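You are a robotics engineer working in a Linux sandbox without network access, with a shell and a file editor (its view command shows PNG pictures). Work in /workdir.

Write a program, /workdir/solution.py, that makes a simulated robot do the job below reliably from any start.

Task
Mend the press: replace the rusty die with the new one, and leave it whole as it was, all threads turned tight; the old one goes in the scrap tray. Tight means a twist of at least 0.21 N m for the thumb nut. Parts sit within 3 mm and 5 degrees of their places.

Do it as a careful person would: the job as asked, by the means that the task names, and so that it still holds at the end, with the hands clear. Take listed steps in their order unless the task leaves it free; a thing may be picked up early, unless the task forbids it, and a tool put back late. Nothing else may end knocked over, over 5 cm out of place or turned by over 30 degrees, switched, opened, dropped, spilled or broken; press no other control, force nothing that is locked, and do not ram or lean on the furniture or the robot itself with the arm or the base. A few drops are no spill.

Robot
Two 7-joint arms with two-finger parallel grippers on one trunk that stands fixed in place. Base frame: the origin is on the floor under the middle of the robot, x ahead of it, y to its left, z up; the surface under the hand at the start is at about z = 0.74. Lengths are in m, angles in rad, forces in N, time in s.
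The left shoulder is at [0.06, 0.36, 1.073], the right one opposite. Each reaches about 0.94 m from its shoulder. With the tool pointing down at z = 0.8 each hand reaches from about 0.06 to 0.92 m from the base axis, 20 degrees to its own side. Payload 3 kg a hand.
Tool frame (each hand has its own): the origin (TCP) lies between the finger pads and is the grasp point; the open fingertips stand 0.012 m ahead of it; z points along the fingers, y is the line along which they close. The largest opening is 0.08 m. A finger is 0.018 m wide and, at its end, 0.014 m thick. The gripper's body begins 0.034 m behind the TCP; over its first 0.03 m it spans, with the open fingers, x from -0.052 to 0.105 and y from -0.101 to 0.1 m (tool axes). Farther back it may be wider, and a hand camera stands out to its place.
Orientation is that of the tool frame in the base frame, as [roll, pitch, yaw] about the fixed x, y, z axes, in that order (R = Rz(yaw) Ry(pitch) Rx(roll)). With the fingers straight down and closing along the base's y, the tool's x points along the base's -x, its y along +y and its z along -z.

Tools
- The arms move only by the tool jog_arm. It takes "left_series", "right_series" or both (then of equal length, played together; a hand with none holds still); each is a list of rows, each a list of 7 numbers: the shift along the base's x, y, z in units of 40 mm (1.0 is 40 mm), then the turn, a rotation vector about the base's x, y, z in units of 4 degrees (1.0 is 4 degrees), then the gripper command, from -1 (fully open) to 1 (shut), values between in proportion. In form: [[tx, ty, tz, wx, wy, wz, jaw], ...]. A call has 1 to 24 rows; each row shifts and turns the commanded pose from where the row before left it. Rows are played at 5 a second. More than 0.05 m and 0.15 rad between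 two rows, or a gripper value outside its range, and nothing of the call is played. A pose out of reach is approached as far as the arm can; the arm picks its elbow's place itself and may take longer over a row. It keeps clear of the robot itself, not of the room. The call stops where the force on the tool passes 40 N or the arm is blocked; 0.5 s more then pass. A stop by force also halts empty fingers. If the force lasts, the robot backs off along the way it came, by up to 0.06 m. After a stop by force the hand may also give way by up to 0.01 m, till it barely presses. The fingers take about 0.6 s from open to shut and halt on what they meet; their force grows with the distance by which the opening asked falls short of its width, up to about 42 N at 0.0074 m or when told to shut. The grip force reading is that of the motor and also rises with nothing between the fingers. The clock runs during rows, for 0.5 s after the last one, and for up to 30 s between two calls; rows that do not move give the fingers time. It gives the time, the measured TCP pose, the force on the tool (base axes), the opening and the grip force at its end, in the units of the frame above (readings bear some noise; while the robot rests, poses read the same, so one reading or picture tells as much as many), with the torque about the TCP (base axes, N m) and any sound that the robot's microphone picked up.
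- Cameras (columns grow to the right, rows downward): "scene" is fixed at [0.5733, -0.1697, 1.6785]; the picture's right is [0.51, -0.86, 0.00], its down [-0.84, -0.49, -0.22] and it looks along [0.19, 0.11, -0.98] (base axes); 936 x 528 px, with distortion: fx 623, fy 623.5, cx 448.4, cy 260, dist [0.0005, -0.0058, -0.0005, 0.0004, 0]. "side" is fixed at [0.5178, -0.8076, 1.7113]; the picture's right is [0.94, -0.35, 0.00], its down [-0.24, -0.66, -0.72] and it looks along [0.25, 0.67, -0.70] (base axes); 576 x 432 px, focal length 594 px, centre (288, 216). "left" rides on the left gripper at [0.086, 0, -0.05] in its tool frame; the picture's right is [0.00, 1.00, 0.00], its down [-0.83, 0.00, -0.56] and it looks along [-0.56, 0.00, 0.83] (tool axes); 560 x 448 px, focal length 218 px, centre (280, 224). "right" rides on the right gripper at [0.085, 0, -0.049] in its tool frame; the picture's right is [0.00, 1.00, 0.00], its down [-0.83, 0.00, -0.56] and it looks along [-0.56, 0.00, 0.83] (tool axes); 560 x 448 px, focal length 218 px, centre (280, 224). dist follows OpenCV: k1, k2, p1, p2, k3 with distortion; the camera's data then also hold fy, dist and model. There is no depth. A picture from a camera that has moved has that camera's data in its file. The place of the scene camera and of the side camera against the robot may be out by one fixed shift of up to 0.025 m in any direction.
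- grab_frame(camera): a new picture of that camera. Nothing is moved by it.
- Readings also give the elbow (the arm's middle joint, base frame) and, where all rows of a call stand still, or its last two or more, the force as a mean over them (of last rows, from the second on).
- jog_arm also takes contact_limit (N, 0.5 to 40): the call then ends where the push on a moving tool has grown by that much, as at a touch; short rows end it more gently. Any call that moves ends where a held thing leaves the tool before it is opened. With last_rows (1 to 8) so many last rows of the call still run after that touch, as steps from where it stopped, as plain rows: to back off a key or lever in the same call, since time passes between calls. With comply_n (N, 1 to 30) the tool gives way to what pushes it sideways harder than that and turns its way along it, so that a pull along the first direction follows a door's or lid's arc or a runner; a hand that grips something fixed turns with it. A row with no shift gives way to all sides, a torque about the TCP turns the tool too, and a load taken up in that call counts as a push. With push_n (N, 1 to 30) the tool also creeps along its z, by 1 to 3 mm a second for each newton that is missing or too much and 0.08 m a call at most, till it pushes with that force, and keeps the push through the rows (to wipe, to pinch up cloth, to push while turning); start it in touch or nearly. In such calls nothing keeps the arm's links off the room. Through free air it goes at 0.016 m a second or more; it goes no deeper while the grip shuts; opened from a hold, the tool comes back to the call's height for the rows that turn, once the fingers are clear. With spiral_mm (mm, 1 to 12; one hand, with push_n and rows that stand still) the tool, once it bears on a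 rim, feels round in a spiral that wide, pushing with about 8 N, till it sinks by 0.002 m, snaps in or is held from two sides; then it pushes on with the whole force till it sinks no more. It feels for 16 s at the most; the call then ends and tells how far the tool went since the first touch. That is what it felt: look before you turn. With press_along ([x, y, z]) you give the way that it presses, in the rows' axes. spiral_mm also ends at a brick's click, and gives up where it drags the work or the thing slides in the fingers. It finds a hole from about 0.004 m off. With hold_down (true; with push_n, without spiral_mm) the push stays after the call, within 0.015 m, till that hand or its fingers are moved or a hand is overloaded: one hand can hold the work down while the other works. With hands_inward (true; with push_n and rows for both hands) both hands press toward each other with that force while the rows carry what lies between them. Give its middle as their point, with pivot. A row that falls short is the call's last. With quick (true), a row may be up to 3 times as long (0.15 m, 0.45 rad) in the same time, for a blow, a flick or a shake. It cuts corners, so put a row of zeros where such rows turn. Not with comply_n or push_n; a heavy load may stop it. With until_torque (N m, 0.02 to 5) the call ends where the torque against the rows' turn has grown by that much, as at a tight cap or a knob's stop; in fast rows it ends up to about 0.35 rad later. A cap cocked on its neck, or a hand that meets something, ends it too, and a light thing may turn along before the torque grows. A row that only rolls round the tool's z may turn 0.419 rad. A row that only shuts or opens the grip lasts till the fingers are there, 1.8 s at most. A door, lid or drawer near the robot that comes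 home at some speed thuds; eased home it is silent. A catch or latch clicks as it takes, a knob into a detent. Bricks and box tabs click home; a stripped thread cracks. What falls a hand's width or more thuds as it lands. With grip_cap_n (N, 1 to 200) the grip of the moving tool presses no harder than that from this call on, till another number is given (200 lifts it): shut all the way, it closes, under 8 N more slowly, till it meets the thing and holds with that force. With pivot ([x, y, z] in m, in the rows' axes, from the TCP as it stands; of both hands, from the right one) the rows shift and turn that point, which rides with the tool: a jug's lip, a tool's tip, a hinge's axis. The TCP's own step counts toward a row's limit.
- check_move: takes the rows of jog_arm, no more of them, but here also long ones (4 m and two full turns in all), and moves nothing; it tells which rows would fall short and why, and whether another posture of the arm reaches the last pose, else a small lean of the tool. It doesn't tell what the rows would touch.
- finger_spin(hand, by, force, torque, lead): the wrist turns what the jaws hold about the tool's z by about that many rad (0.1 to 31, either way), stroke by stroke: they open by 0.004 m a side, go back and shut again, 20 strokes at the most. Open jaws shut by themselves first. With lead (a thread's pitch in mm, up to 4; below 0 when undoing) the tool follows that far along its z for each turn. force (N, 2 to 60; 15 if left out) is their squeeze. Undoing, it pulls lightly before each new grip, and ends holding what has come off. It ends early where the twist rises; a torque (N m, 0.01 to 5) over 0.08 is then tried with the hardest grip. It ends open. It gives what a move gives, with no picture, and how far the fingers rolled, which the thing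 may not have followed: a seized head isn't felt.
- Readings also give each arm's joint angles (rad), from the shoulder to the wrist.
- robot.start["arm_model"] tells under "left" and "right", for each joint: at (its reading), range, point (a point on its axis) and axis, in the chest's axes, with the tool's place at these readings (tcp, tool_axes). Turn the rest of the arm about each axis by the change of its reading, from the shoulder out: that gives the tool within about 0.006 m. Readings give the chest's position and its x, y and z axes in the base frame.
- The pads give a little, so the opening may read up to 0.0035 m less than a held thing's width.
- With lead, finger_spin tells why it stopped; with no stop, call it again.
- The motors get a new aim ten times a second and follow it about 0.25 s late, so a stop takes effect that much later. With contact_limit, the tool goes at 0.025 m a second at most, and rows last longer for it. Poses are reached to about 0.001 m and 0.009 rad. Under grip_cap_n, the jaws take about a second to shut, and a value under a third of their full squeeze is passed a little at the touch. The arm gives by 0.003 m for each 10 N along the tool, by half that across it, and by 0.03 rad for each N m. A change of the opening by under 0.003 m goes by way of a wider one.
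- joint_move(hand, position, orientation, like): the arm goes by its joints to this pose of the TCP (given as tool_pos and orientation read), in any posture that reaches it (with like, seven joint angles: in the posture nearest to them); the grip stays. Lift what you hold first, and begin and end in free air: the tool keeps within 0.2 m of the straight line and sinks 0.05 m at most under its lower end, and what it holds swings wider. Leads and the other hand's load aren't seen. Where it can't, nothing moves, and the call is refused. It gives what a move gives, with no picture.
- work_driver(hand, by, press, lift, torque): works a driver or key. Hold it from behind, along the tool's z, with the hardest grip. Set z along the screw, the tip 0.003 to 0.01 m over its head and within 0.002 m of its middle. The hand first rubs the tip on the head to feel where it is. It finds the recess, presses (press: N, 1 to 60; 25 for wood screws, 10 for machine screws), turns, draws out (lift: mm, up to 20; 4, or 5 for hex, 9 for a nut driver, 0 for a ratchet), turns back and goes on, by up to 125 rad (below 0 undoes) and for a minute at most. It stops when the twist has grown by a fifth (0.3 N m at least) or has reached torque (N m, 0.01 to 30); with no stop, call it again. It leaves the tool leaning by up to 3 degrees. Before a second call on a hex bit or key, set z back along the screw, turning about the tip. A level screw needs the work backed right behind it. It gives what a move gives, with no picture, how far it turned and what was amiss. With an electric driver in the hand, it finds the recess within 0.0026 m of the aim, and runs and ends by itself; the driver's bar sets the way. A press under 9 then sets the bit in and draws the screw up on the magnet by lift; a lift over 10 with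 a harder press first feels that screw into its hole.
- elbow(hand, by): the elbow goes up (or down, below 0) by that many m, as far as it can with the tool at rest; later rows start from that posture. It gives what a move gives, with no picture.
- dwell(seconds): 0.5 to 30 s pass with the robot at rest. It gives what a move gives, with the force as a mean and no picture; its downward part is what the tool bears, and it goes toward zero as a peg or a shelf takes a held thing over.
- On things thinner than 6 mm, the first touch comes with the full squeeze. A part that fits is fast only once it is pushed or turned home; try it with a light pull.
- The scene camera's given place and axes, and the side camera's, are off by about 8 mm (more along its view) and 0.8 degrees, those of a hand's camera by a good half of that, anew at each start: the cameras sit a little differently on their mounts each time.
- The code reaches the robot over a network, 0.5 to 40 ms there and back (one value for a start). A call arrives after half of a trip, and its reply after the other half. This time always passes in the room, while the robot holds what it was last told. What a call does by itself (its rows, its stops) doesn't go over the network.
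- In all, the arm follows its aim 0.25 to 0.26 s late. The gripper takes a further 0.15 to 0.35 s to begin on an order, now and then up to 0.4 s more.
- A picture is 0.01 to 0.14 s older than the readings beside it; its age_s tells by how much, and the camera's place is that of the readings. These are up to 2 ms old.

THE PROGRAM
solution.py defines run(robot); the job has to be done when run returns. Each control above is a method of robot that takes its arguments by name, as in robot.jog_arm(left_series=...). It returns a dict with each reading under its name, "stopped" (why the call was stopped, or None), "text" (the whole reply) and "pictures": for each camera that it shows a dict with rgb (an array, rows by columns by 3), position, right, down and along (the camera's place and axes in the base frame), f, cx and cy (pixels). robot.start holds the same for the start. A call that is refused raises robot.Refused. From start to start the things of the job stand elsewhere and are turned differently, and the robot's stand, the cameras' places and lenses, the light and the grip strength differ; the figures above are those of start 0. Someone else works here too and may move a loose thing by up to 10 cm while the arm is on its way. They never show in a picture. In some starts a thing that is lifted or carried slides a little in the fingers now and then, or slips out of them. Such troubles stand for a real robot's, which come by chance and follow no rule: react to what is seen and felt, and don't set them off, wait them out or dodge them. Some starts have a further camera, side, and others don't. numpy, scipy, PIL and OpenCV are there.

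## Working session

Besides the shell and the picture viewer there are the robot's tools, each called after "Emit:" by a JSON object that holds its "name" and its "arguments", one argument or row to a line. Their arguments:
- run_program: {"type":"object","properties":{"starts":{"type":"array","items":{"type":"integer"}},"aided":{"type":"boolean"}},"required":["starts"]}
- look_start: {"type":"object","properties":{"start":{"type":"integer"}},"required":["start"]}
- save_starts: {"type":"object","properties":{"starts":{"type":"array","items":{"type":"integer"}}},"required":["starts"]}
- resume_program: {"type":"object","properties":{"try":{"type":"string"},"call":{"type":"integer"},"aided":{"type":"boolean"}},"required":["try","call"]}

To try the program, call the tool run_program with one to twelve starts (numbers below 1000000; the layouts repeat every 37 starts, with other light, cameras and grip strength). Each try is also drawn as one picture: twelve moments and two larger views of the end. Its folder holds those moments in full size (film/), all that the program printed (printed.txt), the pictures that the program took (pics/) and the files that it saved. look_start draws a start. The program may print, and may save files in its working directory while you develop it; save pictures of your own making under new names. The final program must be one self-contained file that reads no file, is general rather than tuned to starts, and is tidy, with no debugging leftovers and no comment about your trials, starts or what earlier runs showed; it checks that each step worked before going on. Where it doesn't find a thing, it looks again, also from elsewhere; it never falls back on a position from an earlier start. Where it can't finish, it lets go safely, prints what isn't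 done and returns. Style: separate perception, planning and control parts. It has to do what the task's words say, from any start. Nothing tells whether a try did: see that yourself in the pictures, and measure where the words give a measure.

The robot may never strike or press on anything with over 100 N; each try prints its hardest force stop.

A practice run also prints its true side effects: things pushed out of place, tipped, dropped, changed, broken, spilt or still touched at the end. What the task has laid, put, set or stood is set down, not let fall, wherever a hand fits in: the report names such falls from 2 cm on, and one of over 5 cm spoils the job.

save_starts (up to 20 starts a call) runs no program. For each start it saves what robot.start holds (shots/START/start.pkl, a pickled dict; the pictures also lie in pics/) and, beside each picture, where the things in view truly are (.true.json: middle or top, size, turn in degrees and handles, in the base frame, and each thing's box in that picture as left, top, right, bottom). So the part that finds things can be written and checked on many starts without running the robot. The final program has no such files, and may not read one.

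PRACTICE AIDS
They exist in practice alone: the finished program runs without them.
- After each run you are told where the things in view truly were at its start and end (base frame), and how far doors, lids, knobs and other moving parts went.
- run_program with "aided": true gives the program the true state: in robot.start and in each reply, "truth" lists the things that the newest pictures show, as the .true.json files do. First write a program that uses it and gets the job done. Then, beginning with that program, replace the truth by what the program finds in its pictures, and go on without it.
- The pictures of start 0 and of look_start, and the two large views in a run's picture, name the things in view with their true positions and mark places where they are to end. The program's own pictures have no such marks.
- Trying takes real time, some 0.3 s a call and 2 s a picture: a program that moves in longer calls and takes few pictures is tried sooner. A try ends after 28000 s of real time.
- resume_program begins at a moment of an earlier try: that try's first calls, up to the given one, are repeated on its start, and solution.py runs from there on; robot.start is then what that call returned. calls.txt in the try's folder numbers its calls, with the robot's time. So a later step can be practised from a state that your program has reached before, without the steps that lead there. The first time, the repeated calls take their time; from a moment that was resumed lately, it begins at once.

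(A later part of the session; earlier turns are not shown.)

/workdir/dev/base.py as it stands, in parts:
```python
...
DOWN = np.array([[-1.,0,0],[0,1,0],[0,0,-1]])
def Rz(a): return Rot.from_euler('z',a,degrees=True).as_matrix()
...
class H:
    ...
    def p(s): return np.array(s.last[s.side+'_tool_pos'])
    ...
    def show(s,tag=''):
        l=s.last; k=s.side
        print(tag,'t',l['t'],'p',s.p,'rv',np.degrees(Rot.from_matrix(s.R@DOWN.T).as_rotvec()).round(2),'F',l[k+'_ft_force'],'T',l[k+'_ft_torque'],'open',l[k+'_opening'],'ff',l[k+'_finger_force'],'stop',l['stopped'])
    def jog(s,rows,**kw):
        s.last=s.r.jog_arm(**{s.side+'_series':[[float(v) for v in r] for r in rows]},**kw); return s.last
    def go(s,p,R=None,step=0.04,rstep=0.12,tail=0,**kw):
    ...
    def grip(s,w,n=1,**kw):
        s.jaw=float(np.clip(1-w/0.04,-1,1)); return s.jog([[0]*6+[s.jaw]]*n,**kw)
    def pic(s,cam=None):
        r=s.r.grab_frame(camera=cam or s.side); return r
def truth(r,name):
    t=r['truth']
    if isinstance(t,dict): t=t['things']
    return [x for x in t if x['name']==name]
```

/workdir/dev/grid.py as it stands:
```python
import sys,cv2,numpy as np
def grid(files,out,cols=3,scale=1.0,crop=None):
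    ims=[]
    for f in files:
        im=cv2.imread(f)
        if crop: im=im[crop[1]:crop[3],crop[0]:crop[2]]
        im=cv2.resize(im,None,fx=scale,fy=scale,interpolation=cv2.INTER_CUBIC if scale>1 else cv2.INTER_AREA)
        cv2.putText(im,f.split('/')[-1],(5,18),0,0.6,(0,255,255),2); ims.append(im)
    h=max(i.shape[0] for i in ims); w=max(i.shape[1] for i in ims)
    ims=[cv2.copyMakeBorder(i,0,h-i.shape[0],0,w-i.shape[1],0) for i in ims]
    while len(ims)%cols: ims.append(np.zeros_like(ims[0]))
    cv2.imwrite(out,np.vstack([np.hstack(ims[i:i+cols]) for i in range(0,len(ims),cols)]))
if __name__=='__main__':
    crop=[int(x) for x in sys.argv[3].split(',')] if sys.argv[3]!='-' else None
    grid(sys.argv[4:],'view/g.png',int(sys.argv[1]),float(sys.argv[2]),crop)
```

View /workdir/view/g.png

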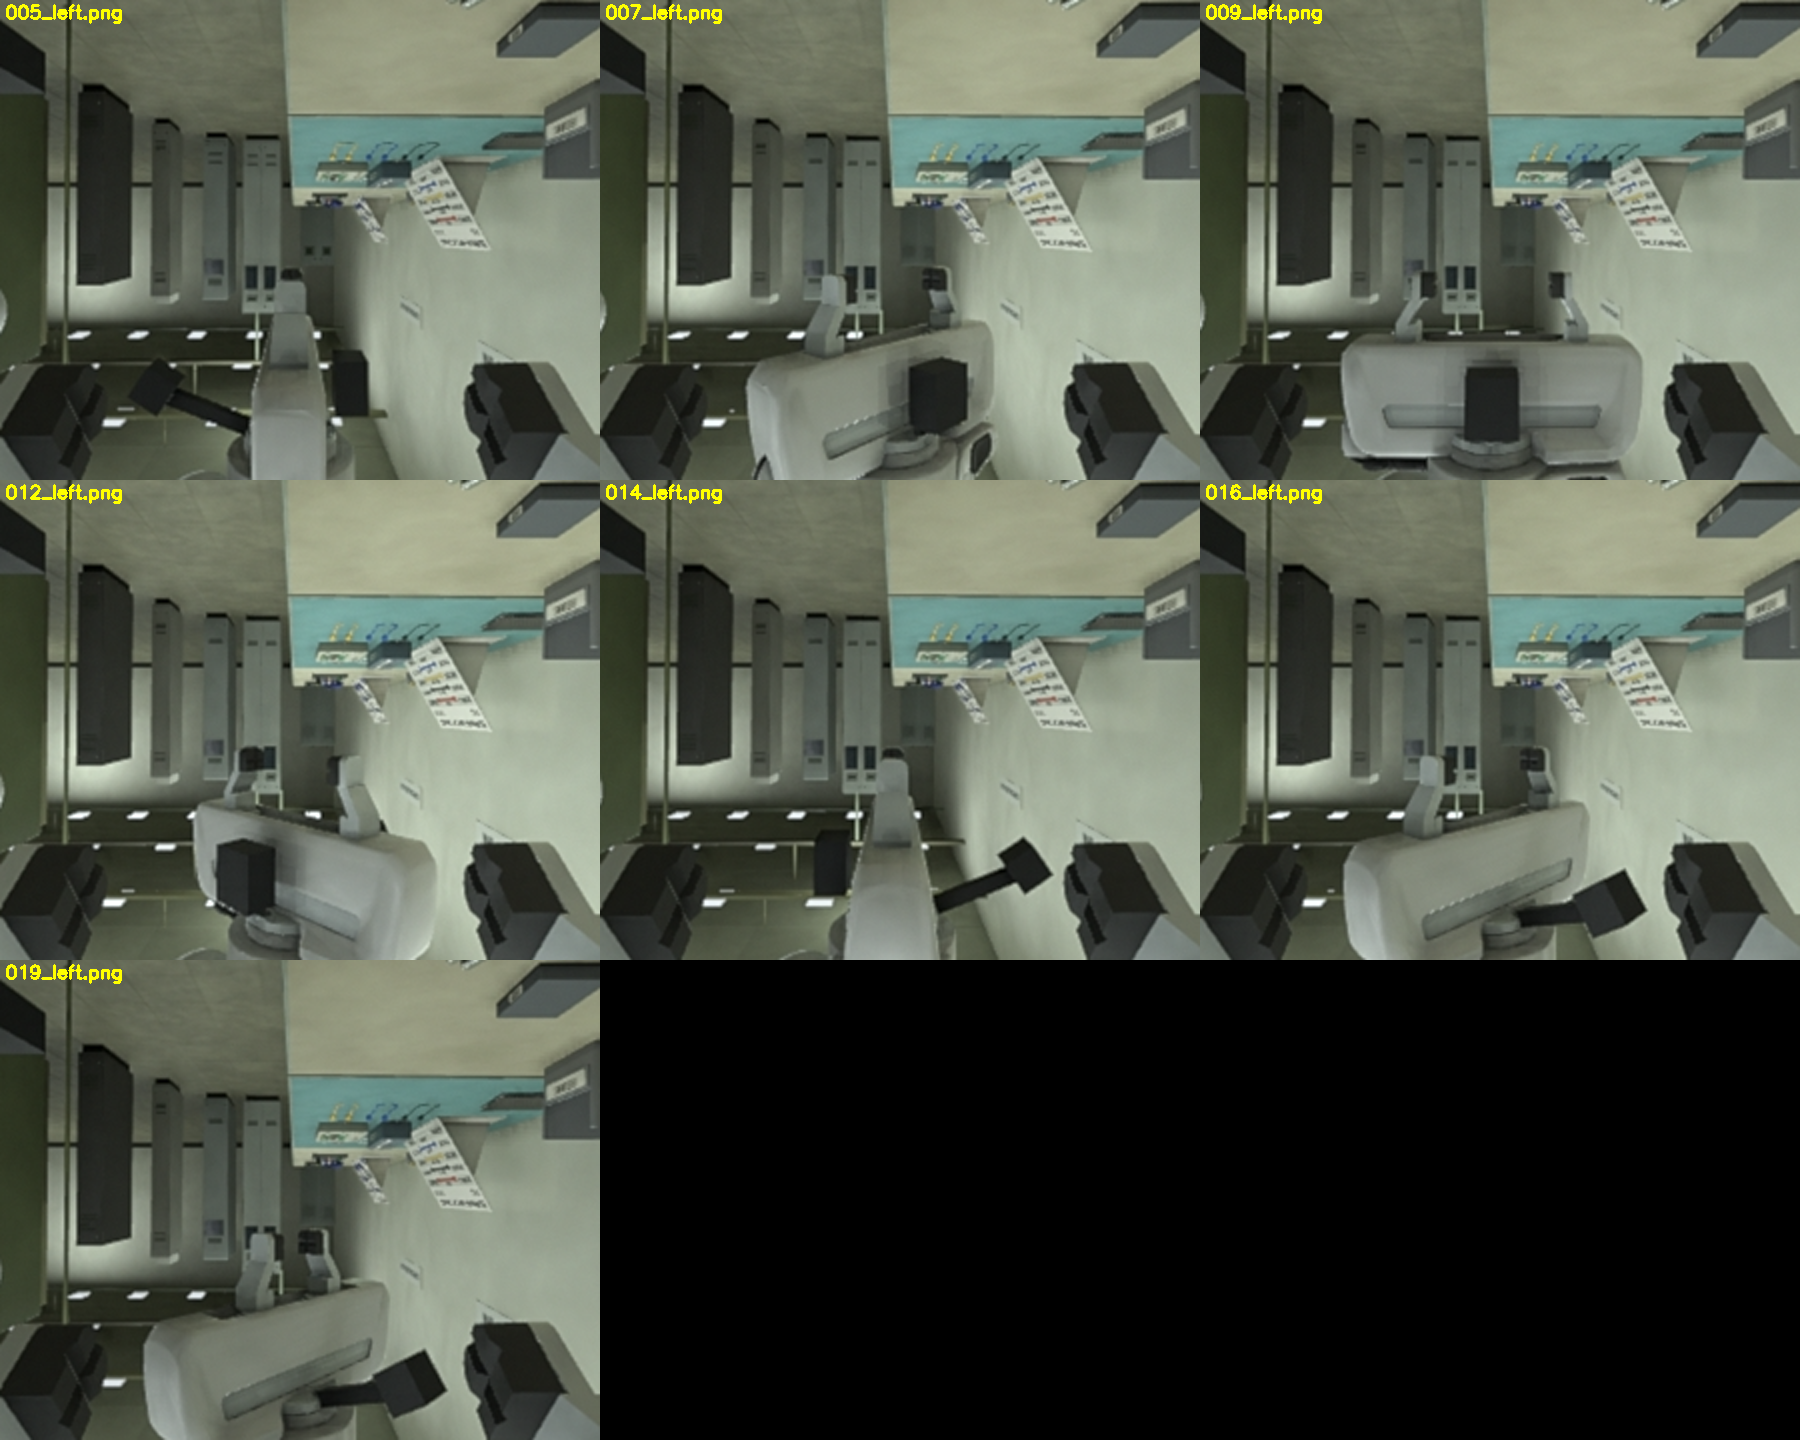

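```bash
cd /workdir; cat >> dev/base.py <<'E'
def extra(r):
    return [l for l in r['text'].split('\n') if not l.startswith(('left_','right_','chest','t:','right joints','left joints'))]
def tr(r,*names):
    for x in r['truth']:
        if x['name'] in names: print('   T',x['name'],x['centre'],x['yaw'],x['tilt'],x['foot_top_z'])
E
cat > dev/e3.py <<'E'
def run(robot):
    b=np.array(truth(robot.start,'punch bridge')[0]['centre'])
    h=H(robot,'right'); h.grip(0.05)
    n=np.array([b[0],b[1]-0.058,0.822])
    h.go(n+[0,0,0.05],Rz(90)@DOWN); h.show('a')
    for i in range(3):
        h.jog([[0,0,0,0,0,0,h.jaw]]); h.show('still')
    for i in range(3):
        h.jog([[0.0125,0,0,0,0,0,h.jaw]]); h.show('0.5mm')
    h.go(n,Rz(90)@DOWN,step=0.02); h.show('b')
    h.go(n,Rz(90)@DOWN,step=0.02); h.show('b2')
    h.pic()
    h.grip(0.0,n=3,grip_cap_n=20); h.show('grip'); h.pic()
    h.grip(0.04,grip_cap_n=200); h.show('open')
    for i in range(4):
        t=time.time()
        h.last=robot.finger_spin(hand='right',by=-6.28,force=30,lead=-1.25); h.show('spin'); print(extra(h.last),time.time()-t)
        tr(h.pic(),'thumb nut')
E
cat dev/base.py dev/e3.py > solution.py
```

```text
(no output)
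```

Emit:
{"name": "run_program", "arguments": {
  "starts": [1],
  "aided": true
}}

```text
start 1: the program ran to its end; ended at 165 s after 22 calls; force stops 0; side effects: none; picture: runs/005_start1/film.png
truly, at the start (base frame, m): new die middle [0.699, -0.163, 0.753], turned 63.0 degrees; punch bridge middle [0.768, -0.015, 0.807], turned -90.0 degrees; thumb nut middle [0.768, 0.043, 0.815], turned -90.0 degrees; thumb nut middle [0.768, -0.073, 0.815], turned -90.0 degrees; rusty die middle [0.768, -0.015, 0.765], turned -90.0 degrees; former scrap top [0.828, 0.255, 0.744], turned -90.0 degrees; kitting block middle [0.818, -0.265, 0.749], turned -90.0 degrees
truly, at the end (base frame, m): new die middle [0.699, -0.163, 0.753], turned 63.0 degrees; punch bridge middle [0.768, -0.015, 0.807], turned -90.0 degrees; thumb nut middle [0.768, 0.043, 0.815], turned -90.0 degrees; thumb nut middle [0.768, -0.073, 0.82], turned -94.0 degrees; rusty die middle [0.768, -0.015, 0.765], turned -90.0 degrees; former scrap top [0.828, 0.255, 0.744], turned -90.0 degrees; kitting block middle [0.818, -0.265, 0.749], turned -90.0 degrees; press leaflet middle [1.064, 0.0, 0.873], turned -89.0 degrees; scrap tray middle [0.828, 0.255, 0.756], turned -90.0 degrees
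 0.4, -0.8] T [0.03, 0.0, 0.02] open 0.0501 ff 0.0 stop None
still t 5.9 p [ 0.7694 -0.0735  0.8714] rv [ 0.16  0.16 89.87] F [0.4, -0.6, 0.8] T [0.01, -0.02, 0.02] open 0.0501 ff 0.0 stop None
still t 6.7 p [ 0.7694 -0.0735  0.8713] rv [ 0.16  0.16 89.87] F [0.2, 0.0, 0.8] T [0.01, -0.03, 0.03] open 0.0501 ff 0.1 stop None
0.5mm t 7.4 p [ 0.7694 -0.0735  0.8713] rv [ 0.16  0.16 89.87] F [-0.4, -0.8, 0.1] T [0.02, -0.01, 0.02] open 0.0501 ff 0.1 stop None
0.5mm t 8.1 p [ 0.7702 -0.0731  0.8716] rv [ 0.16  0.16 89.87] F [0.3, 0.5, -0.5] T [0.02, 0.0, 0.02] open 0.0501 ff 0.1 stop None
0.5mm t 8.8 p [ 0.7702 -0.0734  0.8718] rv [ 0.16  0.16 89.87] F [0.2, -0.1, 0.8] T [-0.01, 0.02, 0.0] open 0.0501 ff 0.0 stop None
b t 10.0 p [ 0.7679 -0.0721  0.8227] rv [-0.3  -0.3  89.87] F [0.2, 0.1, -0.4] T [0.02, 0.0, -0.02] open 0.0501 ff 0.1 stop None
b2 t 10.7 p [ 0.768  -0.0728  0.822 ] rv [ 0.07  0.07 90.33] F [-0.6, 1.1, 0.6] T [-0.02, -0.02, 0.0] open 0.0501 ff 0.0 stop None
grip t 12.8 p [ 0.768  -0.0734  0.8211] rv [ 0.03  0.03 90.33] F [1.6, 0.7, -0.3] T [0.01, 0.1, -0.03] open 0.0296 ff 20.8 stop None
open t 14.3 p [ 0.768  -0.0734  0.8211] rv [ 0.03  0.03 90.33] F [-1.1, 0.0, 0.1] T [-0.04, 0.02, 0.0] open 0.0397 ff 0.1 stop None
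spin t 51.8 p [ 0.7679 -0.0737  0.8226] rv [ 0.48  0.48 89.82] F [0.2, 0.2, 0.8] T [-0.02, -0.03, 0.01] open 0.0456 ff 0.1 stop None
['fingers rolled: -6.283', 'strokes: 4'] 33.31411385536194
   T thumb nut [0.768, 0.043, 0.815] -90.0 0 [0.808, 0.822]
   T thumb nut [0.768, -0.073, 0.816] -91.0 0 [0.809, 0.823]
spin t 89.5 p [ 0.7682 -0.0736  0.8239] rv [ 0.61  0.61 89.81] F [0.3, -0.5, 0.5] T [-0.01, -0.01, 0.0] open 0.0456 ff 0.1 stop None
['fingers rolled: -6.283', 'strokes: 4'] 25.12656307220459
   T thumb nut [0.768, 0.043, 0.815] -90.0 0 [0.808, 0.822]
   T thumb nut [0.768, -0.073, 0.817] -92.0 0 [0.81, 0.824]
spin t 126.7 p [ 0.7679 -0.0734  0.8251] rv [ 1.24  0.79 89.82] F [-1.3, 0.5, 0.1] T [0.04, 0.02, 0.01] open 0.0456 ff 0.1 stop None
['fingers rolled: -6.283', 'strokes: 4'] 19.70759677886963
   T thumb nut [0.768, 0.043, 0.815] -90.0 0 [0.808, 0.822]
   T thumb nut [0.768, -0.073, 0.819] -92.0 0 [0.812, 0.826]
spin t 164.6 p [ 0.768  -0.0731  0.8267] rv [ 1.69  1.24 89.98] F [0.5, 0.4, -1.0] T [-0.04, -0.03, 0.05] open 0.0453 ff 0.0 stop None
['fingers rolled: -6.283', 'strokes: 4'] 25.56534504890442
   T thumb nut [0.768, 0.043, 0.815] -90.0 0 [0.808, 0.822]
   T thumb nut [0.768, -0.073, 0.82] -94.0 0 [0.813, 0.827]
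```

```bash
cd /workdir; cat runs/005_start1/calls.txt | tail -9; cat > dev/e4.py <<'E'
def run(robot):
    h=H(robot,'right',jaw=1-0.045/0.04)
    h.show('start')
    n=np.array([0.768,-0.073,0.827])
    h.go(n,Rz(90)@DOWN); h.show('b')
    h.go(n,Rz(90)@DOWN); h.show('b')
    def roll(deg,dz=0,**kw):
        k=int(np.ceil(abs(deg)/23.5))
        h.jog([[0,0,dz/0.04/k,0,0,deg/k/4,h.jaw]]*k,**kw)
    for i in range(6):
        t=time.time()
        roll(-120 if i==0 else -240); h.show('back')
        h.grip(0.0,grip_cap_n=20); h.show('grip')
        roll(240,dz=0.00083,quick=True); h.show('turn'); print(extra(h.last))
        h.jog([[0,0,0.05,0,0,0,h.jaw]]); h.show('pull')
        h.jog([[0,0,-0.05,0,0,0,h.jaw]]); h.show('unpull')
        h.grip(0.042); h.show('open')
        print(time.time()-t)
        tr(h.pic(),'thumb nut')
E
cat dev/base.py dev/e4.py > solution.py
```

```text
14 14.3 s jog_arm
15 51.8 s finger_spin
16 51.8 s grab_frame
17 89.5 s finger_spin
18 89.5 s grab_frame
19 126.7 s finger_spin
20 126.7 s grab_frame
21 164.6 s finger_spin
22 164.6 s grab_frame
```

Emit:
{"name": "resume_program", "arguments": {
  "try": "005_start1",
  "call": 21,
  "aided": true
}}

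```text
start 1: the program ran to its end; ended at 227 s after 44 calls; force stops 0; side effects: none; picture: runs/006_start1/film.png
truly, at the start (base frame, m): new die middle [0.699, -0.163, 0.753], turned 63.0 degrees; punch bridge middle [0.768, -0.015, 0.807], turned -90.0 degrees; thumb nut middle [0.768, 0.043, 0.815], turned -90.0 degrees; thumb nut middle [0.768, -0.073, 0.815], turned -90.0 degrees; rusty die middle [0.768, -0.015, 0.765], turned -90.0 degrees; former scrap top [0.828, 0.255, 0.744], turned -90.0 degrees; kitting block middle [0.818, -0.265, 0.749], turned -90.0 degrees
truly, at the end (base frame, m): new die middle [0.699, -0.163, 0.753], turned 63.0 degrees; punch bridge middle [0.768, -0.015, 0.807], turned -90.0 degrees; thumb nut middle [0.768, 0.043, 0.815], turned -90.0 degrees; thumb nut middle [0.768, -0.073, 0.822], turned -93.0 degrees; rusty die middle [0.768, -0.015, 0.765], turned -90.0 degrees; former scrap top [0.828, 0.255, 0.744], turned -90.0 degrees; kitting block middle [0.818, -0.265, 0.749], turned -90.0 degrees; press leaflet middle [1.064, 0.0, 0.873], turned -89.0 degrees; scrap tray middle [0.828, 0.255, 0.756], turned -90.0 degrees
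.0728  0.8331] rv [   0.14    0.08 -149.92] F [-0.6, -0.5, -1.8] T [0.0, -0.02, 0.01] open 0.0294 ff 20.2 stop None
unpull t 205.6 p [ 0.7681 -0.073   0.8306] rv [   0.14    0.08 -149.92] F [-0.7, -1.5, 0.0] T [0.0, 0.0, -0.02] open 0.0294 ff 20.9 stop None
open t 206.8 p [ 0.7681 -0.0729  0.8307] rv [   0.14    0.08 -149.92] F [0.1, -0.1, 0.4] T [-0.02, 0.05, 0.0] open 0.0427 ff 0.0 stop None
5.945519685745239
   T thumb nut [0.768, 0.043, 0.815] -90.0 0 [0.808, 0.822]
   T thumb nut [0.768, -0.073, 0.822] 146.0 0 [0.815, 0.829]
back t 209.6 p [ 0.7685 -0.0733  0.8304] rv [  0.09  -0.02 -30.29] F [-0.1, 0.1, 0.2] T [-0.04, -0.01, 0.03] open 0.0427 ff 0.1 stop None
grip t 211.4 p [ 0.7685 -0.0733  0.8314] rv [ -0.17   0.17 -30.29] F [0.1, -0.8, 0.4] T [-0.01, 0.02, -0.03] open 0.0292 ff 21.1 stop None
turn t 214.2 p [ 0.7678 -0.0736  0.8314] rv [   0.18   -0.08 -149.92] F [-2.8, -2.3, 0.1] T [-0.01, 0.05, -0.01] open 0.0292 ff 21.2 stop None
[]
pull t 214.9 p [ 0.7677 -0.0734  0.833 ] rv [  -0.08   -0.31 -149.58] F [-2.8, -1.7, 0.0] T [-0.03, 0.05, 0.01] open 0.0292 ff 20.9 stop None
unpull t 215.6 p [ 0.7679 -0.0735  0.8319] rv [  -0.08   -0.31 -149.58] F [-3.3, -1.8, 0.4] T [-0.05, 0.04, 0.01] open 0.0292 ff 20.7 stop None
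open t 217.5 p [ 0.7678 -0.0735  0.8319] rv [  -0.08   -0.31 -149.52] F [0.0, 0.0, 0.3] T [0.0, 0.0, 0.0] open 0.0425 ff 0.1 stop None
5.357208490371704
   T thumb nut [0.768, 0.043, 0.815] -90.0 0 [0.808, 0.822]
   T thumb nut [0.768, -0.073, 0.822] 27.0 0 [0.815, 0.829]
back t 220.4 p [ 0.7678 -0.0728  0.8327] rv [ -0.2    0.05 -30.4 ] F [-0.1, 0.3, -0.6] T [0.01, 0.01, 0.0] open 0.0425 ff 0.1 stop None
grip t 222.1 p [ 0.7678 -0.0729  0.8325] rv [ -0.2    0.05 -30.  ] F [-0.1, 0.0, 0.0] T [0.02, 0.0, -0.01] open 0.0291 ff 19.9 stop None
turn t 224.8 p [ 0.768  -0.0728  0.8333] rv [   0.22   -0.23 -149.86] F [0.0, -0.2, 0.2] T [0.01, 0.02, -0.03] open 0.0291 ff 20.5 stop None
[]
pull t 225.6 p [ 0.7682 -0.0725  0.8349] rv [   0.18   -0.08 -150.09] F [0.2, -0.6, -0.4] T [0.01, -0.01, 0.03] open 0.0291 ff 20.5 stop None
unpull t 226.3 p [ 0.7683 -0.0728  0.8332] rv [   0.18   -0.08 -150.09] F [0.6, 0.5, -0.4] T [-0.01, 0.01, -0.01] open 0.0291 ff 20.9 stop None
open t 227.4 p [ 0.7682 -0.0728  0.8333] rv [   0.22   -0.23 -150.09] F [0.1, 0.8, -0.4] T [-0.03, -0.02, 0.0] open 0.0423 ff 0.0 stop None
5.066330909729004
   T thumb nut [0.768, 0.043, 0.815] -90.0 0 [0.808, 0.822]
   T thumb nut [0.768, -0.073, 0.822] -93.0 0 [0.815, 0.829]
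```

```bash
cd /workdir; head -32 runs/006_start1/printed.txt | cut -c1-170; python3 dev/grid.py 3 2 130,190,430,420 $(ls runs/005_start1/pics/*right.png | tail -6 | head -3) $(ls runs/006_start1/pics/*right.png | tail -3)
```

```text
start t 164.6 p [ 0.7682 -0.073   0.8268] rv [ 1.74  1.29 89.98] F [-0.6, 0.7, 0.1] T [0.01, -0.03, 0.01] open 0.0454 ff 0.1 stop None
b t 165.3 p [ 0.7678 -0.0731  0.8275] rv [ 0.07  0.07 90.05] F [0.0, 0.4, 0.0] T [-0.03, 0.02, 0.0] open 0.0454 ff 0.0 stop None
b t 166.1 p [ 0.7675 -0.0729  0.8262] rv [ 0.07  0.07 90.05] F [1.9, -0.3, 0.0] T [0.03, 0.0, 0.02] open 0.0454 ff 0.0 stop None
back t 167.8 p [ 0.768  -0.0731  0.8265] rv [ -0.     0.12 -30.52] F [0.5, -0.9, 0.8] T [0.02, 0.02, 0.0] open 0.0454 ff 0.0 stop None
grip t 169.7 p [ 0.7681 -0.0736  0.8271] rv [  0.01   0.12 -30.29] F [-0.9, 1.2, 0.0] T [0.01, -0.03, -0.01] open 0.0294 ff 20.8 stop None
turn t 172.4 p [ 0.7676 -0.0734  0.828 ] rv [  -0.16    0.   -149.92] F [-3.3, -2.5, 0.1] T [-0.04, 0.0, 0.01] open 0.0294 ff 20.9 stop None
[]
pull t 173.2 p [ 0.7676 -0.0734  0.828 ] rv [  -0.16    0.   -149.92] F [-2.3, -1.7, -4.7] T [0.03, -0.05, 0.02] open 0.0294 ff 20.9 stop None
unpull t 173.9 p [ 0.7676 -0.0734  0.8279] rv [  -0.12   -0.16 -149.92] F [-3.4, -2.0, -0.1] T [-0.02, 0.02, 0.01] open 0.0294 ff 21.1 stop None
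open t 175.4 p [ 0.7677 -0.0734  0.828 ] rv [  -0.12   -0.16 -149.69] F [0.3, -0.4, 0.6] T [-0.04, 0.0, 0.01] open 0.0417 ff 0.0 stop None
5.47591495513916
   T thumb nut [0.768, 0.043, 0.815] -90.0 0 [0.808, 0.822]
   T thumb nut [0.768, -0.073, 0.821] 147.0 0 [0.814, 0.828]
back t 178.2 p [ 0.7677 -0.0727  0.8275] rv [ -0.2    0.05 -30.4 ] F [1.1, 0.6, -0.2] T [0.02, -0.02, 0.02] open 0.0417 ff 0.0 stop None
grip t 179.9 p [ 0.7676 -0.073   0.8281] rv [ -0.12  -0.09 -29.77] F [0.0, -0.6, 0.3] T [-0.06, 0.02, -0.03] open 0.0296 ff 17.4 stop None
turn t 182.7 p [ 0.768  -0.0734  0.8291] rv [   0.14    0.07 -150.03] F [0.6, -0.7, -0.4] T [-0.02, -0.01, 0.04] open 0.0296 ff 17.5 stop None
[]
pull t 183.9 p [ 0.768  -0.0734  0.8291] rv [   0.14    0.07 -150.09] F [0.9, 0.8, -5.4] T [-0.01, -0.03, -0.02] open 0.0291 ff 20.9 stop None
unpull t 184.6 p [ 0.768  -0.0734  0.8291] rv [   0.14    0.07 -150.09] F [-0.6, -0.8, -0.4] T [0.0, 0.02, 0.0] open 0.0291 ff 20.4 stop None
open t 186.2 p [ 0.768  -0.0733  0.8292] rv [   0.14    0.07 -150.09] F [-0.2, 0.5, 0.5] T [0.03, 0.03, 0.0] open 0.0424 ff 0.0 stop None
6.2193567752838135
   T thumb nut [0.768, 0.043, 0.815] -90.0 0 [0.808, 0.822]
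   T thumb nut [0.768, -0.073, 0.822] 26.0 0 [0.815, 0.829]
back t 189.0 p [ 0.7679 -0.0738  0.8292] rv [  0.13   0.14 -30.52] F [0.1, 0.0, -1.4] T [0.02, 0.0, -0.01] open 0.0424 ff 0.1 stop None
grip t 190.7 p [ 0.7677 -0.0735  0.8294] rv [ -0.     0.12 -30.  ] F [-0.1, 0.6, 0.0] T [0.01, 0.03, -0.03] open 0.0296 ff 16.8 stop None
turn t 194.1 p [ 0.7678 -0.073   0.8301] rv [  -0.12   -0.16 -150.21] F [0.2, -0.1, 0.2] T [-0.02, 0.03, 0.0] open 0.0296 ff 20.6 stop None
[]
pull t 194.8 p [ 0.7679 -0.073   0.8301] rv [  -0.27   -0.2  -150.21] F [-2.1, -2.7, -4.0] T [0.0, -0.04, 0.02] open 0.0296 ff 21.0 stop None
unpull t 195.5 p [ 0.7678 -0.073   0.8301] rv [  -0.27   -0.2  -150.21] F [-0.5, -0.4, -0.3] T [-0.03, 0.03, 0.06] open 0.0296 ff 20.5 stop None
open t 197.0 p [ 0.7678 -0.073   0.8302] rv [  -0.12   -0.16 -150.21] F [-0.1, -0.1, 0.2] T [0.0, 0.0, 0.02] open 0.0424 ff 0.0 stop None
7.584493637084961
   T thumb nut [0.768, 0.043, 0.815] -90.0 0 [0.808, 0.822]
```

View /workdir/view/g.png

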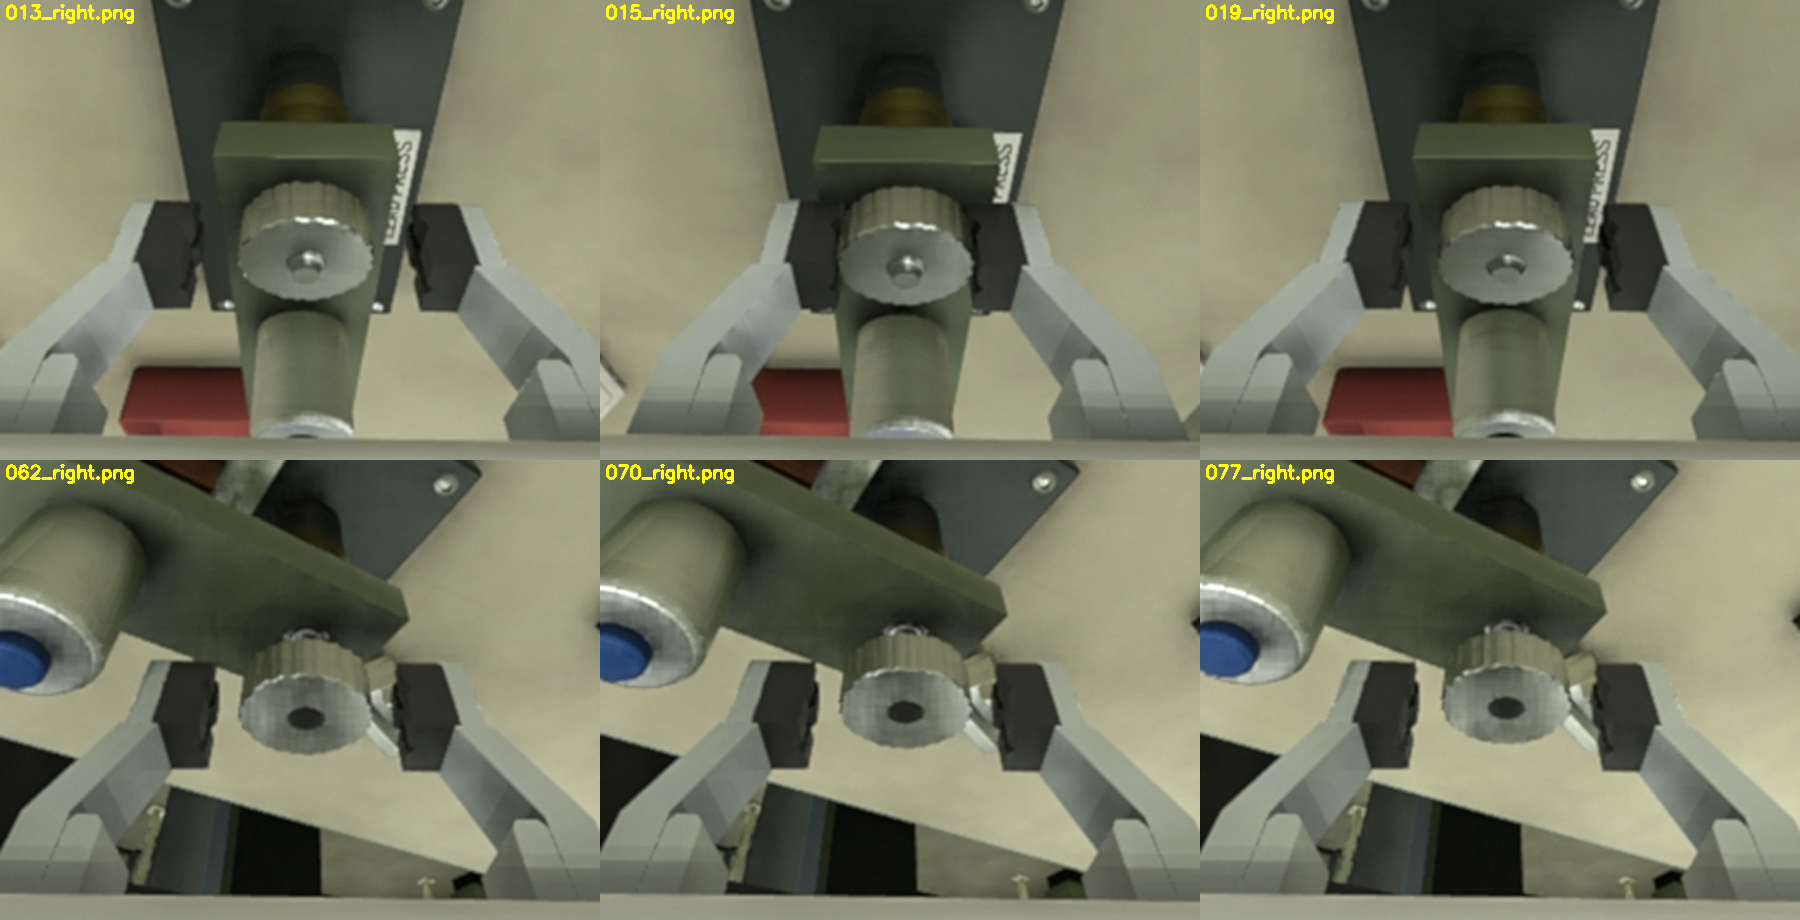

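```bash
cd /workdir; cat >> dev/base.py <<'E'
def settle(h,p,R,n=3,tol=0.0004):
    for i in range(n):
        h.go(p,R)
        if np.linalg.norm(h.p-p)<tol: break
def roll(h,deg,dz=0,**kw):
    k=int(np.ceil(abs(deg)/23.5))
    return h.jog([[0,0,dz/0.04/k,0,0,deg/k/4,h.jaw]]*k,**kw)
def turn_to(h,yaw,frm):
    roll(h,yaw-frm)
def unscrew(h,n,y0,y1):
    for i in range(12):
        h.grip(0.0,grip_cap_n=20); h.show('grip')
        roll(h,y1-y0,dz=0.00125*(y1-y0)/360,quick=True); h.show('turn')
        z=h.p[2]
        h.jog([[0,0,0.075,0,0,0,h.jaw]]); h.show('pull')
        if h.p[2]-z>0.0015: return True
        h.jog([[0,0,-0.075,0,0,0,h.jaw]])
        h.grip(0.042)
        roll(h,y0-y1)
def setdown(h,p,w):
    h.go([p[0],p[1],p[2]+0.012]); h.go([p[0],p[1],p[2]-0.006],step=0.002,contact_limit=3); h.show('down'); print(extra(h.last))
    h.grip(w); h.show('open')
E
cat > dev/e5.py <<'E'
def run(robot):
    b=np.array(truth(robot.start,'punch bridge')[0]['centre'])
    r=H(robot,'right'); r.grip(0.045)
    n=np.array([b[0],b[1]-0.058,0.822])
    r.go(n+[0,0,0.05],Rz(-70)@DOWN); r.go(n+[0,0,0.0],Rz(-70)@DOWN,step=0.02); settle(r,n,Rz(-70)@DOWN)
    unscrew(r,n,-70,210)
    r.go(r.p+[0,0,0.03],step=0.01); r.show('lift'); r.pic()
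    roll(r,-210); r.go([0.6,-0.3,0.86],DOWN); setdown(r,[0.6,-0.3,0.754],0.05); r.go(r.p+[0,0,0.1]); tr(r.pic(),'thumb nut')
    r.go([0.55,-0.3,0.95],DOWN)
    l=H(robot,'left'); l.grip(0.045)
    n=np.array([b[0],b[1]+0.058,0.822])
    l.go(n+[0,0,0.05],Rz(-105)@DOWN); roll(l,-105); l.go(n+[0,0,0.0],Rz(-210)@DOWN,step=0.02); settle(l,n,Rz(-210)@DOWN)
    unscrew(l,n,-210,70)
    l.go(l.p+[0,0,0.03],step=0.01); l.show('lift'); l.pic()
    roll(l,-70); l.go([0.6,0.3,0.86],DOWN); setdown(l,[0.6,0.3,0.754],0.05); l.go(l.p+[0,0,0.1]); tr(l.pic(),'thumb nut')
    l.go([0.55,0.3,0.95],DOWN)
    r.grip(0.06)
    g=np.array([b[0],b[1],0.811])
    r.go(g+[0,0,0.08],Rz(90)@DOWN); r.pic(); r.go(g,Rz(90)@DOWN,step=0.01,contact_limit=8); r.show('at bridge'); settle(r,g,Rz(90)@DOWN); r.pic()
    r.grip(0,grip_cap_n=200); r.show('grip'); r.pic()
    for i in range(6):
        r.jog([[0,0,0.125,0,0,0,1]]*2); r.show('lift'); tr(r.pic(),'punch bridge','rusty die')
    r.go(r.p+[0,0,0.02]); robot.dwell(seconds=1); r.jog([[0,0,0,0,0,0,1]]*5); r.show('weigh')
    r.go([0.58,-0.1,r.p[2]]); setdown(r,[0.58,-0.1,0.777],0.06); r.pic(); r.go(r.p+[0,0,0.08]); tr(r.pic(),'punch bridge')
    r.go([b[0],b[1],0.9],DOWN); r.grip(0.08); r.pic()
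    r.go([b[0],b[1],0.85],DOWN); r.pic()
    r.go([b[0]-0.05,b[1],0.82],DOWN); r.pic()
    r.go([b[0],b[1],0.86],Rz(90)@DOWN); r.pic()
E
cat dev/base.py dev/e5.py > solution.py
```

```text
(no output)
```

Emit:
{"name": "run_program", "arguments": {
  "starts": [1],
  "aided": true
}}

```text
start 1: the program ran to its end; ended at 242 s after 160 calls; force stops 0; side effects: none; picture: runs/007_start1/film.png
truly, at the start (base frame, m): new die middle [0.699, -0.163, 0.753], turned 63.0 degrees; punch bridge middle [0.768, -0.015, 0.807], turned -90.0 degrees; thumb nut middle [0.768, 0.043, 0.815], turned -90.0 degrees; thumb nut middle [0.768, -0.073, 0.815], turned -90.0 degrees; rusty die middle [0.768, -0.015, 0.765], turned -90.0 degrees; former scrap top [0.828, 0.255, 0.744], turned -90.0 degrees; kitting block middle [0.818, -0.265, 0.749], turned -90.0 degrees
truly, at the end (base frame, m): new die middle [0.699, -0.163, 0.753], turned 63.0 degrees; punch bridge middle [0.58, -0.099, 0.773], turned -90.0 degrees; thumb nut middle [0.599, 0.3, 0.747], turned -85.0 degrees; thumb nut middle [0.601, -0.299, 0.747], turned 135.0 degrees; rusty die middle [0.768, -0.015, 0.765], turned -90.0 degrees; former scrap top [0.828, 0.255, 0.744], turned -90.0 degrees; kitting block middle [0.818, -0.265, 0.749], turned -90.0 degrees; press leaflet middle [1.064, 0.0, 0.873], turned -89.0 degrees; scrap tray middle [0.828, 0.255, 0.756], turned -90.0 degrees
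stop None
grip t 213.5 p [ 0.7678 -0.0155  0.8107] rv [-0.39  0.06 89.7 ] F [0.3, 0.1, 0.1] T [-0.03, 0.02, 0.0] open 0.042 ff 35.5 stop None
lift t 214.6 p [ 0.7679 -0.0159  0.8204] rv [-0.39  0.06 89.7 ] F [-0.5, -0.4, -3.9] T [-0.01, 0.01, 0.01] open 0.042 ff 35.1 stop None
   T punch bridge [0.768, -0.016, 0.817] -90.0 0 [0.784, 0.85]
   T rusty die [0.768, -0.015, 0.765] -90.0 0 [0.752, 0.779]
lift t 215.6 p [ 0.7682 -0.0156  0.8304] rv [-0.39  0.06 89.7 ] F [-0.4, 0.8, -4.5] T [0.06, 0.01, 0.05] open 0.042 ff 35.2 stop None
   T punch bridge [0.768, -0.016, 0.827] -90.0 0 [0.794, 0.86]
   T rusty die [0.768, -0.015, 0.765] -90.0 0 [0.752, 0.779]
lift t 216.5 p [ 0.7678 -0.0158  0.8395] rv [-0.39  0.06 89.7 ] F [-0.1, -0.2, -3.8] T [-0.05, -0.02, -0.03] open 0.042 ff 35.0 stop None
   T punch bridge [0.768, -0.016, 0.836] -90.0 0 [0.803, 0.869]
   T rusty die [0.768, -0.015, 0.765] -90.0 0 [0.752, 0.779]
lift t 217.5 p [ 0.7683 -0.0162  0.8499] rv [-0.39  0.06 89.7 ] F [0.6, -0.6, -4.0] T [-0.01, -0.01, -0.02] open 0.042 ff 35.3 stop None
   T punch bridge [0.768, -0.016, 0.846] -90.0 0 [0.813, 0.879]
   T rusty die [0.768, -0.015, 0.765] -90.0 0 [0.752, 0.779]
lift t 218.5 p [ 0.7673 -0.0156  0.8595] rv [-0.3   0.15 89.7 ] F [0.0, 0.4, -3.6] T [0.0, -0.02, -0.01] open 0.042 ff 35.0 stop None
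   T punch bridge [0.768, -0.016, 0.856] -90.0 0 [0.823, 0.889]
   T rusty die [0.768, -0.015, 0.765] -90.0 0 [0.752, 0.779]
lift t 219.4 p [ 0.7677 -0.0156  0.8698] rv [-0.39  0.06 89.7 ] F [0.2, 0.6, -4.4] T [0.03, -0.01, -0.02] open 0.042 ff 35.0 stop None
   T punch bridge [0.768, -0.016, 0.866] -90.0 0 [0.833, 0.899]
   T rusty die [0.768, -0.015, 0.765] -90.0 0 [0.752, 0.779]
weigh t 223.4 p [ 0.768  -0.0157  0.8903] rv [-0.39  0.06 89.7 ] F [-0.2, -0.3, -4.0] T [0.03, 0.01, -0.02] open 0.042 ff 34.8 stop None
down t 229.1 p [ 0.5801 -0.0992  0.7767] rv [-0.3   0.15 89.82] F [-0.9, -0.1, -3.9] T [0.04, -0.03, -0.03] open 0.042 ff 34.6 stop stopped in row 8 (right hand): the force on the tool changed by as much as was asked; the commanded pose now lies on the row's line, as far along as the tool got
["stopped in row 8 (right hand): the force on the tool changed by as much as was asked; the commanded pose now lies on the row's line, as far along as the tool got"]
open t 231.0 p [ 0.5799 -0.1     0.7768] rv [-0.3   0.15 89.82] F [-0.5, -0.4, -0.4] T [-0.03, -0.04, 0.01] open 0.0602 ff 0.1 stop None
   T punch bridge [0.58, -0.099, 0.773] -90.0 0 [0.74, 0.806]
```

```bash
cd /workdir; head -26 runs/007_start1/printed.txt | cut -c1-170; ls runs/007_start1/pics/*.png | xargs -n1 basename | tr '\n' ' '; F=($(ls runs/007_start1/pics/*right.png)); python3 dev/grid.py 3 1.15 - ${F[1]} ${F[2]} ${F[3]} ${F[5]} ${F[11]} ${F[13]} ${F[14]} ${F[15]} ${F[16]} 
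```

```text
grip t 7.4 p [ 0.768  -0.073   0.8214] rv [  0.01  -0.16 -69.99] F [-1.5, -1.4, 2.1] T [-0.03, 0.02, 0.0] open 0.0293 ff 16.8 stop None
turn t 10.4 p [ 0.7681 -0.0734  0.8224] rv [  -0.12   -0.16 -149.86] F [0.5, 0.1, 0.5] T [0.05, -0.01, 0.02] open 0.0286 ff 20.5 stop None
pull t 11.1 p [ 0.7681 -0.0734  0.8224] rv [  -0.12   -0.16 -149.86] F [3.1, 1.3, -5.5] T [-0.02, -0.09, 0.0] open 0.0286 ff 20.0 stop None
grip t 17.6 p [ 0.7678 -0.073   0.8221] rv [  0.08  -0.06 -69.82] F [1.0, -0.4, -0.1] T [0.02, -0.03, -0.03] open 0.0292 ff 20.8 stop None
turn t 20.5 p [ 0.7676 -0.0734  0.8236] rv [   0.07   -0.27 -149.63] F [3.2, -1.1, 0.5] T [0.01, 0.06, -0.01] open 0.0287 ff 19.1 stop None
pull t 21.2 p [ 0.7676 -0.0734  0.8236] rv [   0.07   -0.27 -149.75] F [2.7, -0.4, -4.7] T [0.03, -0.04, 0.05] open 0.0287 ff 19.1 stop None
grip t 28.1 p [ 0.7677 -0.0727  0.8235] rv [ -0.28  -0.02 -69.99] F [1.2, 0.7, -0.5] T [-0.01, 0.06, -0.05] open 0.0296 ff 17.5 stop None
turn t 31.0 p [ 0.7683 -0.0731  0.8246] rv [   0.31    0.04 -149.4 ] F [1.9, -0.1, -0.4] T [0.04, 0.01, 0.0] open 0.0296 ff 16.9 stop None
pull t 31.7 p [ 0.7683 -0.0731  0.8246] rv [   0.16   -0.   -149.52] F [5.3, -1.4, -5.3] T [0.05, -0.02, -0.03] open 0.0296 ff 16.8 stop None
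grip t 38.7 p [ 0.7678 -0.0726  0.8253] rv [ -0.01   0.16 -69.76] F [0.9, -0.3, 0.2] T [0.01, -0.02, -0.01] open 0.0294 ff 20.3 stop None
turn t 41.6 p [ 0.7686 -0.0728  0.8263] rv [   0.18   -0.08 -149.75] F [2.5, -1.0, 0.4] T [-0.03, -0.02, 0.04] open 0.0294 ff 20.6 stop None
pull t 42.4 p [ 0.7686 -0.0728  0.8263] rv [   0.01   -0.04 -149.81] F [5.3, -0.4, -5.9] T [0.04, -0.04, 0.02] open 0.0294 ff 20.5 stop None
grip t 49.0 p [ 0.7676 -0.0726  0.8263] rv [  0.13   0.13 -69.88] F [0.2, 0.2, 0.6] T [-0.01, 0.02, -0.01] open 0.0286 ff 16.9 stop None
turn t 52.0 p [ 0.7683 -0.0729  0.8275] rv [   0.22   -0.23 -149.58] F [6.1, -0.5, -2.2] T [0.03, 0.04, -0.04] open 0.0286 ff 17.3 stop None
pull t 52.8 p [ 0.7683 -0.0729  0.8275] rv [   0.18   -0.08 -149.58] F [4.9, -1.5, -6.4] T [0.02, -0.05, -0.03] open 0.0286 ff 17.2 stop None
grip t 59.1 p [ 0.768 -0.073  0.827] rv [  0.11   0.22 -69.82] F [0.6, -0.2, -0.4] T [0.0, -0.01, 0.01] open 0.0296 ff 19.7 stop None
turn t 62.0 p [ 0.7682 -0.0731  0.8282] rv [  -0.03    0.12 -149.4 ] F [2.1, -2.8, 0.4] T [-0.05, -0.04, 0.03] open 0.0296 ff 20.4 stop None
pull t 62.7 p [ 0.7682 -0.0731  0.8282] rv [   0.01   -0.03 -149.52] F [5.1, -0.5, -6.4] T [-0.02, -0.06, 0.07] open 0.0296 ff 20.4 stop None
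grip t 69.7 p [ 0.7678 -0.0727  0.8285] rv [ -0.06  -0.26 -69.71] F [0.5, -0.1, -0.6] T [0.01, -0.01, 0.01] open 0.0293 ff 21.1 stop None
turn t 72.6 p [ 0.7685 -0.0729  0.8296] rv [   0.16    0.01 -149.69] F [2.4, -0.8, -0.4] T [-0.13, -0.11, 0.0] open 0.0293 ff 20.3 stop None
pull t 73.3 p [ 0.7684 -0.0729  0.8296] rv [   0.26   -0.06 -149.4 ] F [7.9, 2.6, -6.6] T [-0.02, -0.07, 0.0] open 0.0293 ff 20.3 stop None
grip t 80.5 p [ 0.7675 -0.0724  0.8297] rv [  0.1    0.08 -69.99] F [0.7, -0.1, 0.8] T [-0.02, -0.04, 0.01] open 0.0287 ff 17.6 stop None
turn t 83.5 p [ 0.7686 -0.0724  0.8318] rv [   0.27    0.2  -149.69] F [2.4, -1.7, -0.3] T [-0.02, -0.02, -0.01] open 0.0287 ff 17.1 stop None
pull t 84.3 p [ 0.7682 -0.0726  0.834 ] rv [  -0.08   -0.31 -149.4 ] F [4.1, -1.3, -2.6] T [-0.03, -0.02, 0.01] open 0.0287 ff 16.7 stop None
lift t 85.6 p [ 0.768  -0.0729  0.8641] rv [  -0.21   -0.11 -149.69] F [0.6, -1.1, -0.4] T [0.02, -0.01, -0.01] open 0.0287 ff 17.2 stop None
down t 93.4 p [ 0.5997 -0.2992  0.7549] rv [-0.09  0.23 -0.78] F [0.5, -0.7, 0.3] T [-0.02, 0.03, 0.0] open 0.0287 ff 17.0 stop stopped in row 8 (right hand): the force o
000_left.png 000_right.png 000_scene.png 000_side.png 065_right.png 074_right.png 138_left.png 146_left.png 150_right.png 156_right.png 158_right.png 160_right.png 162_right.png 164_right.png 166_right.png 168_right.png 170_right.png 179_right.png 181_right.png 185_right.png 187_right.png 189_right.png 191_right.png 
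```

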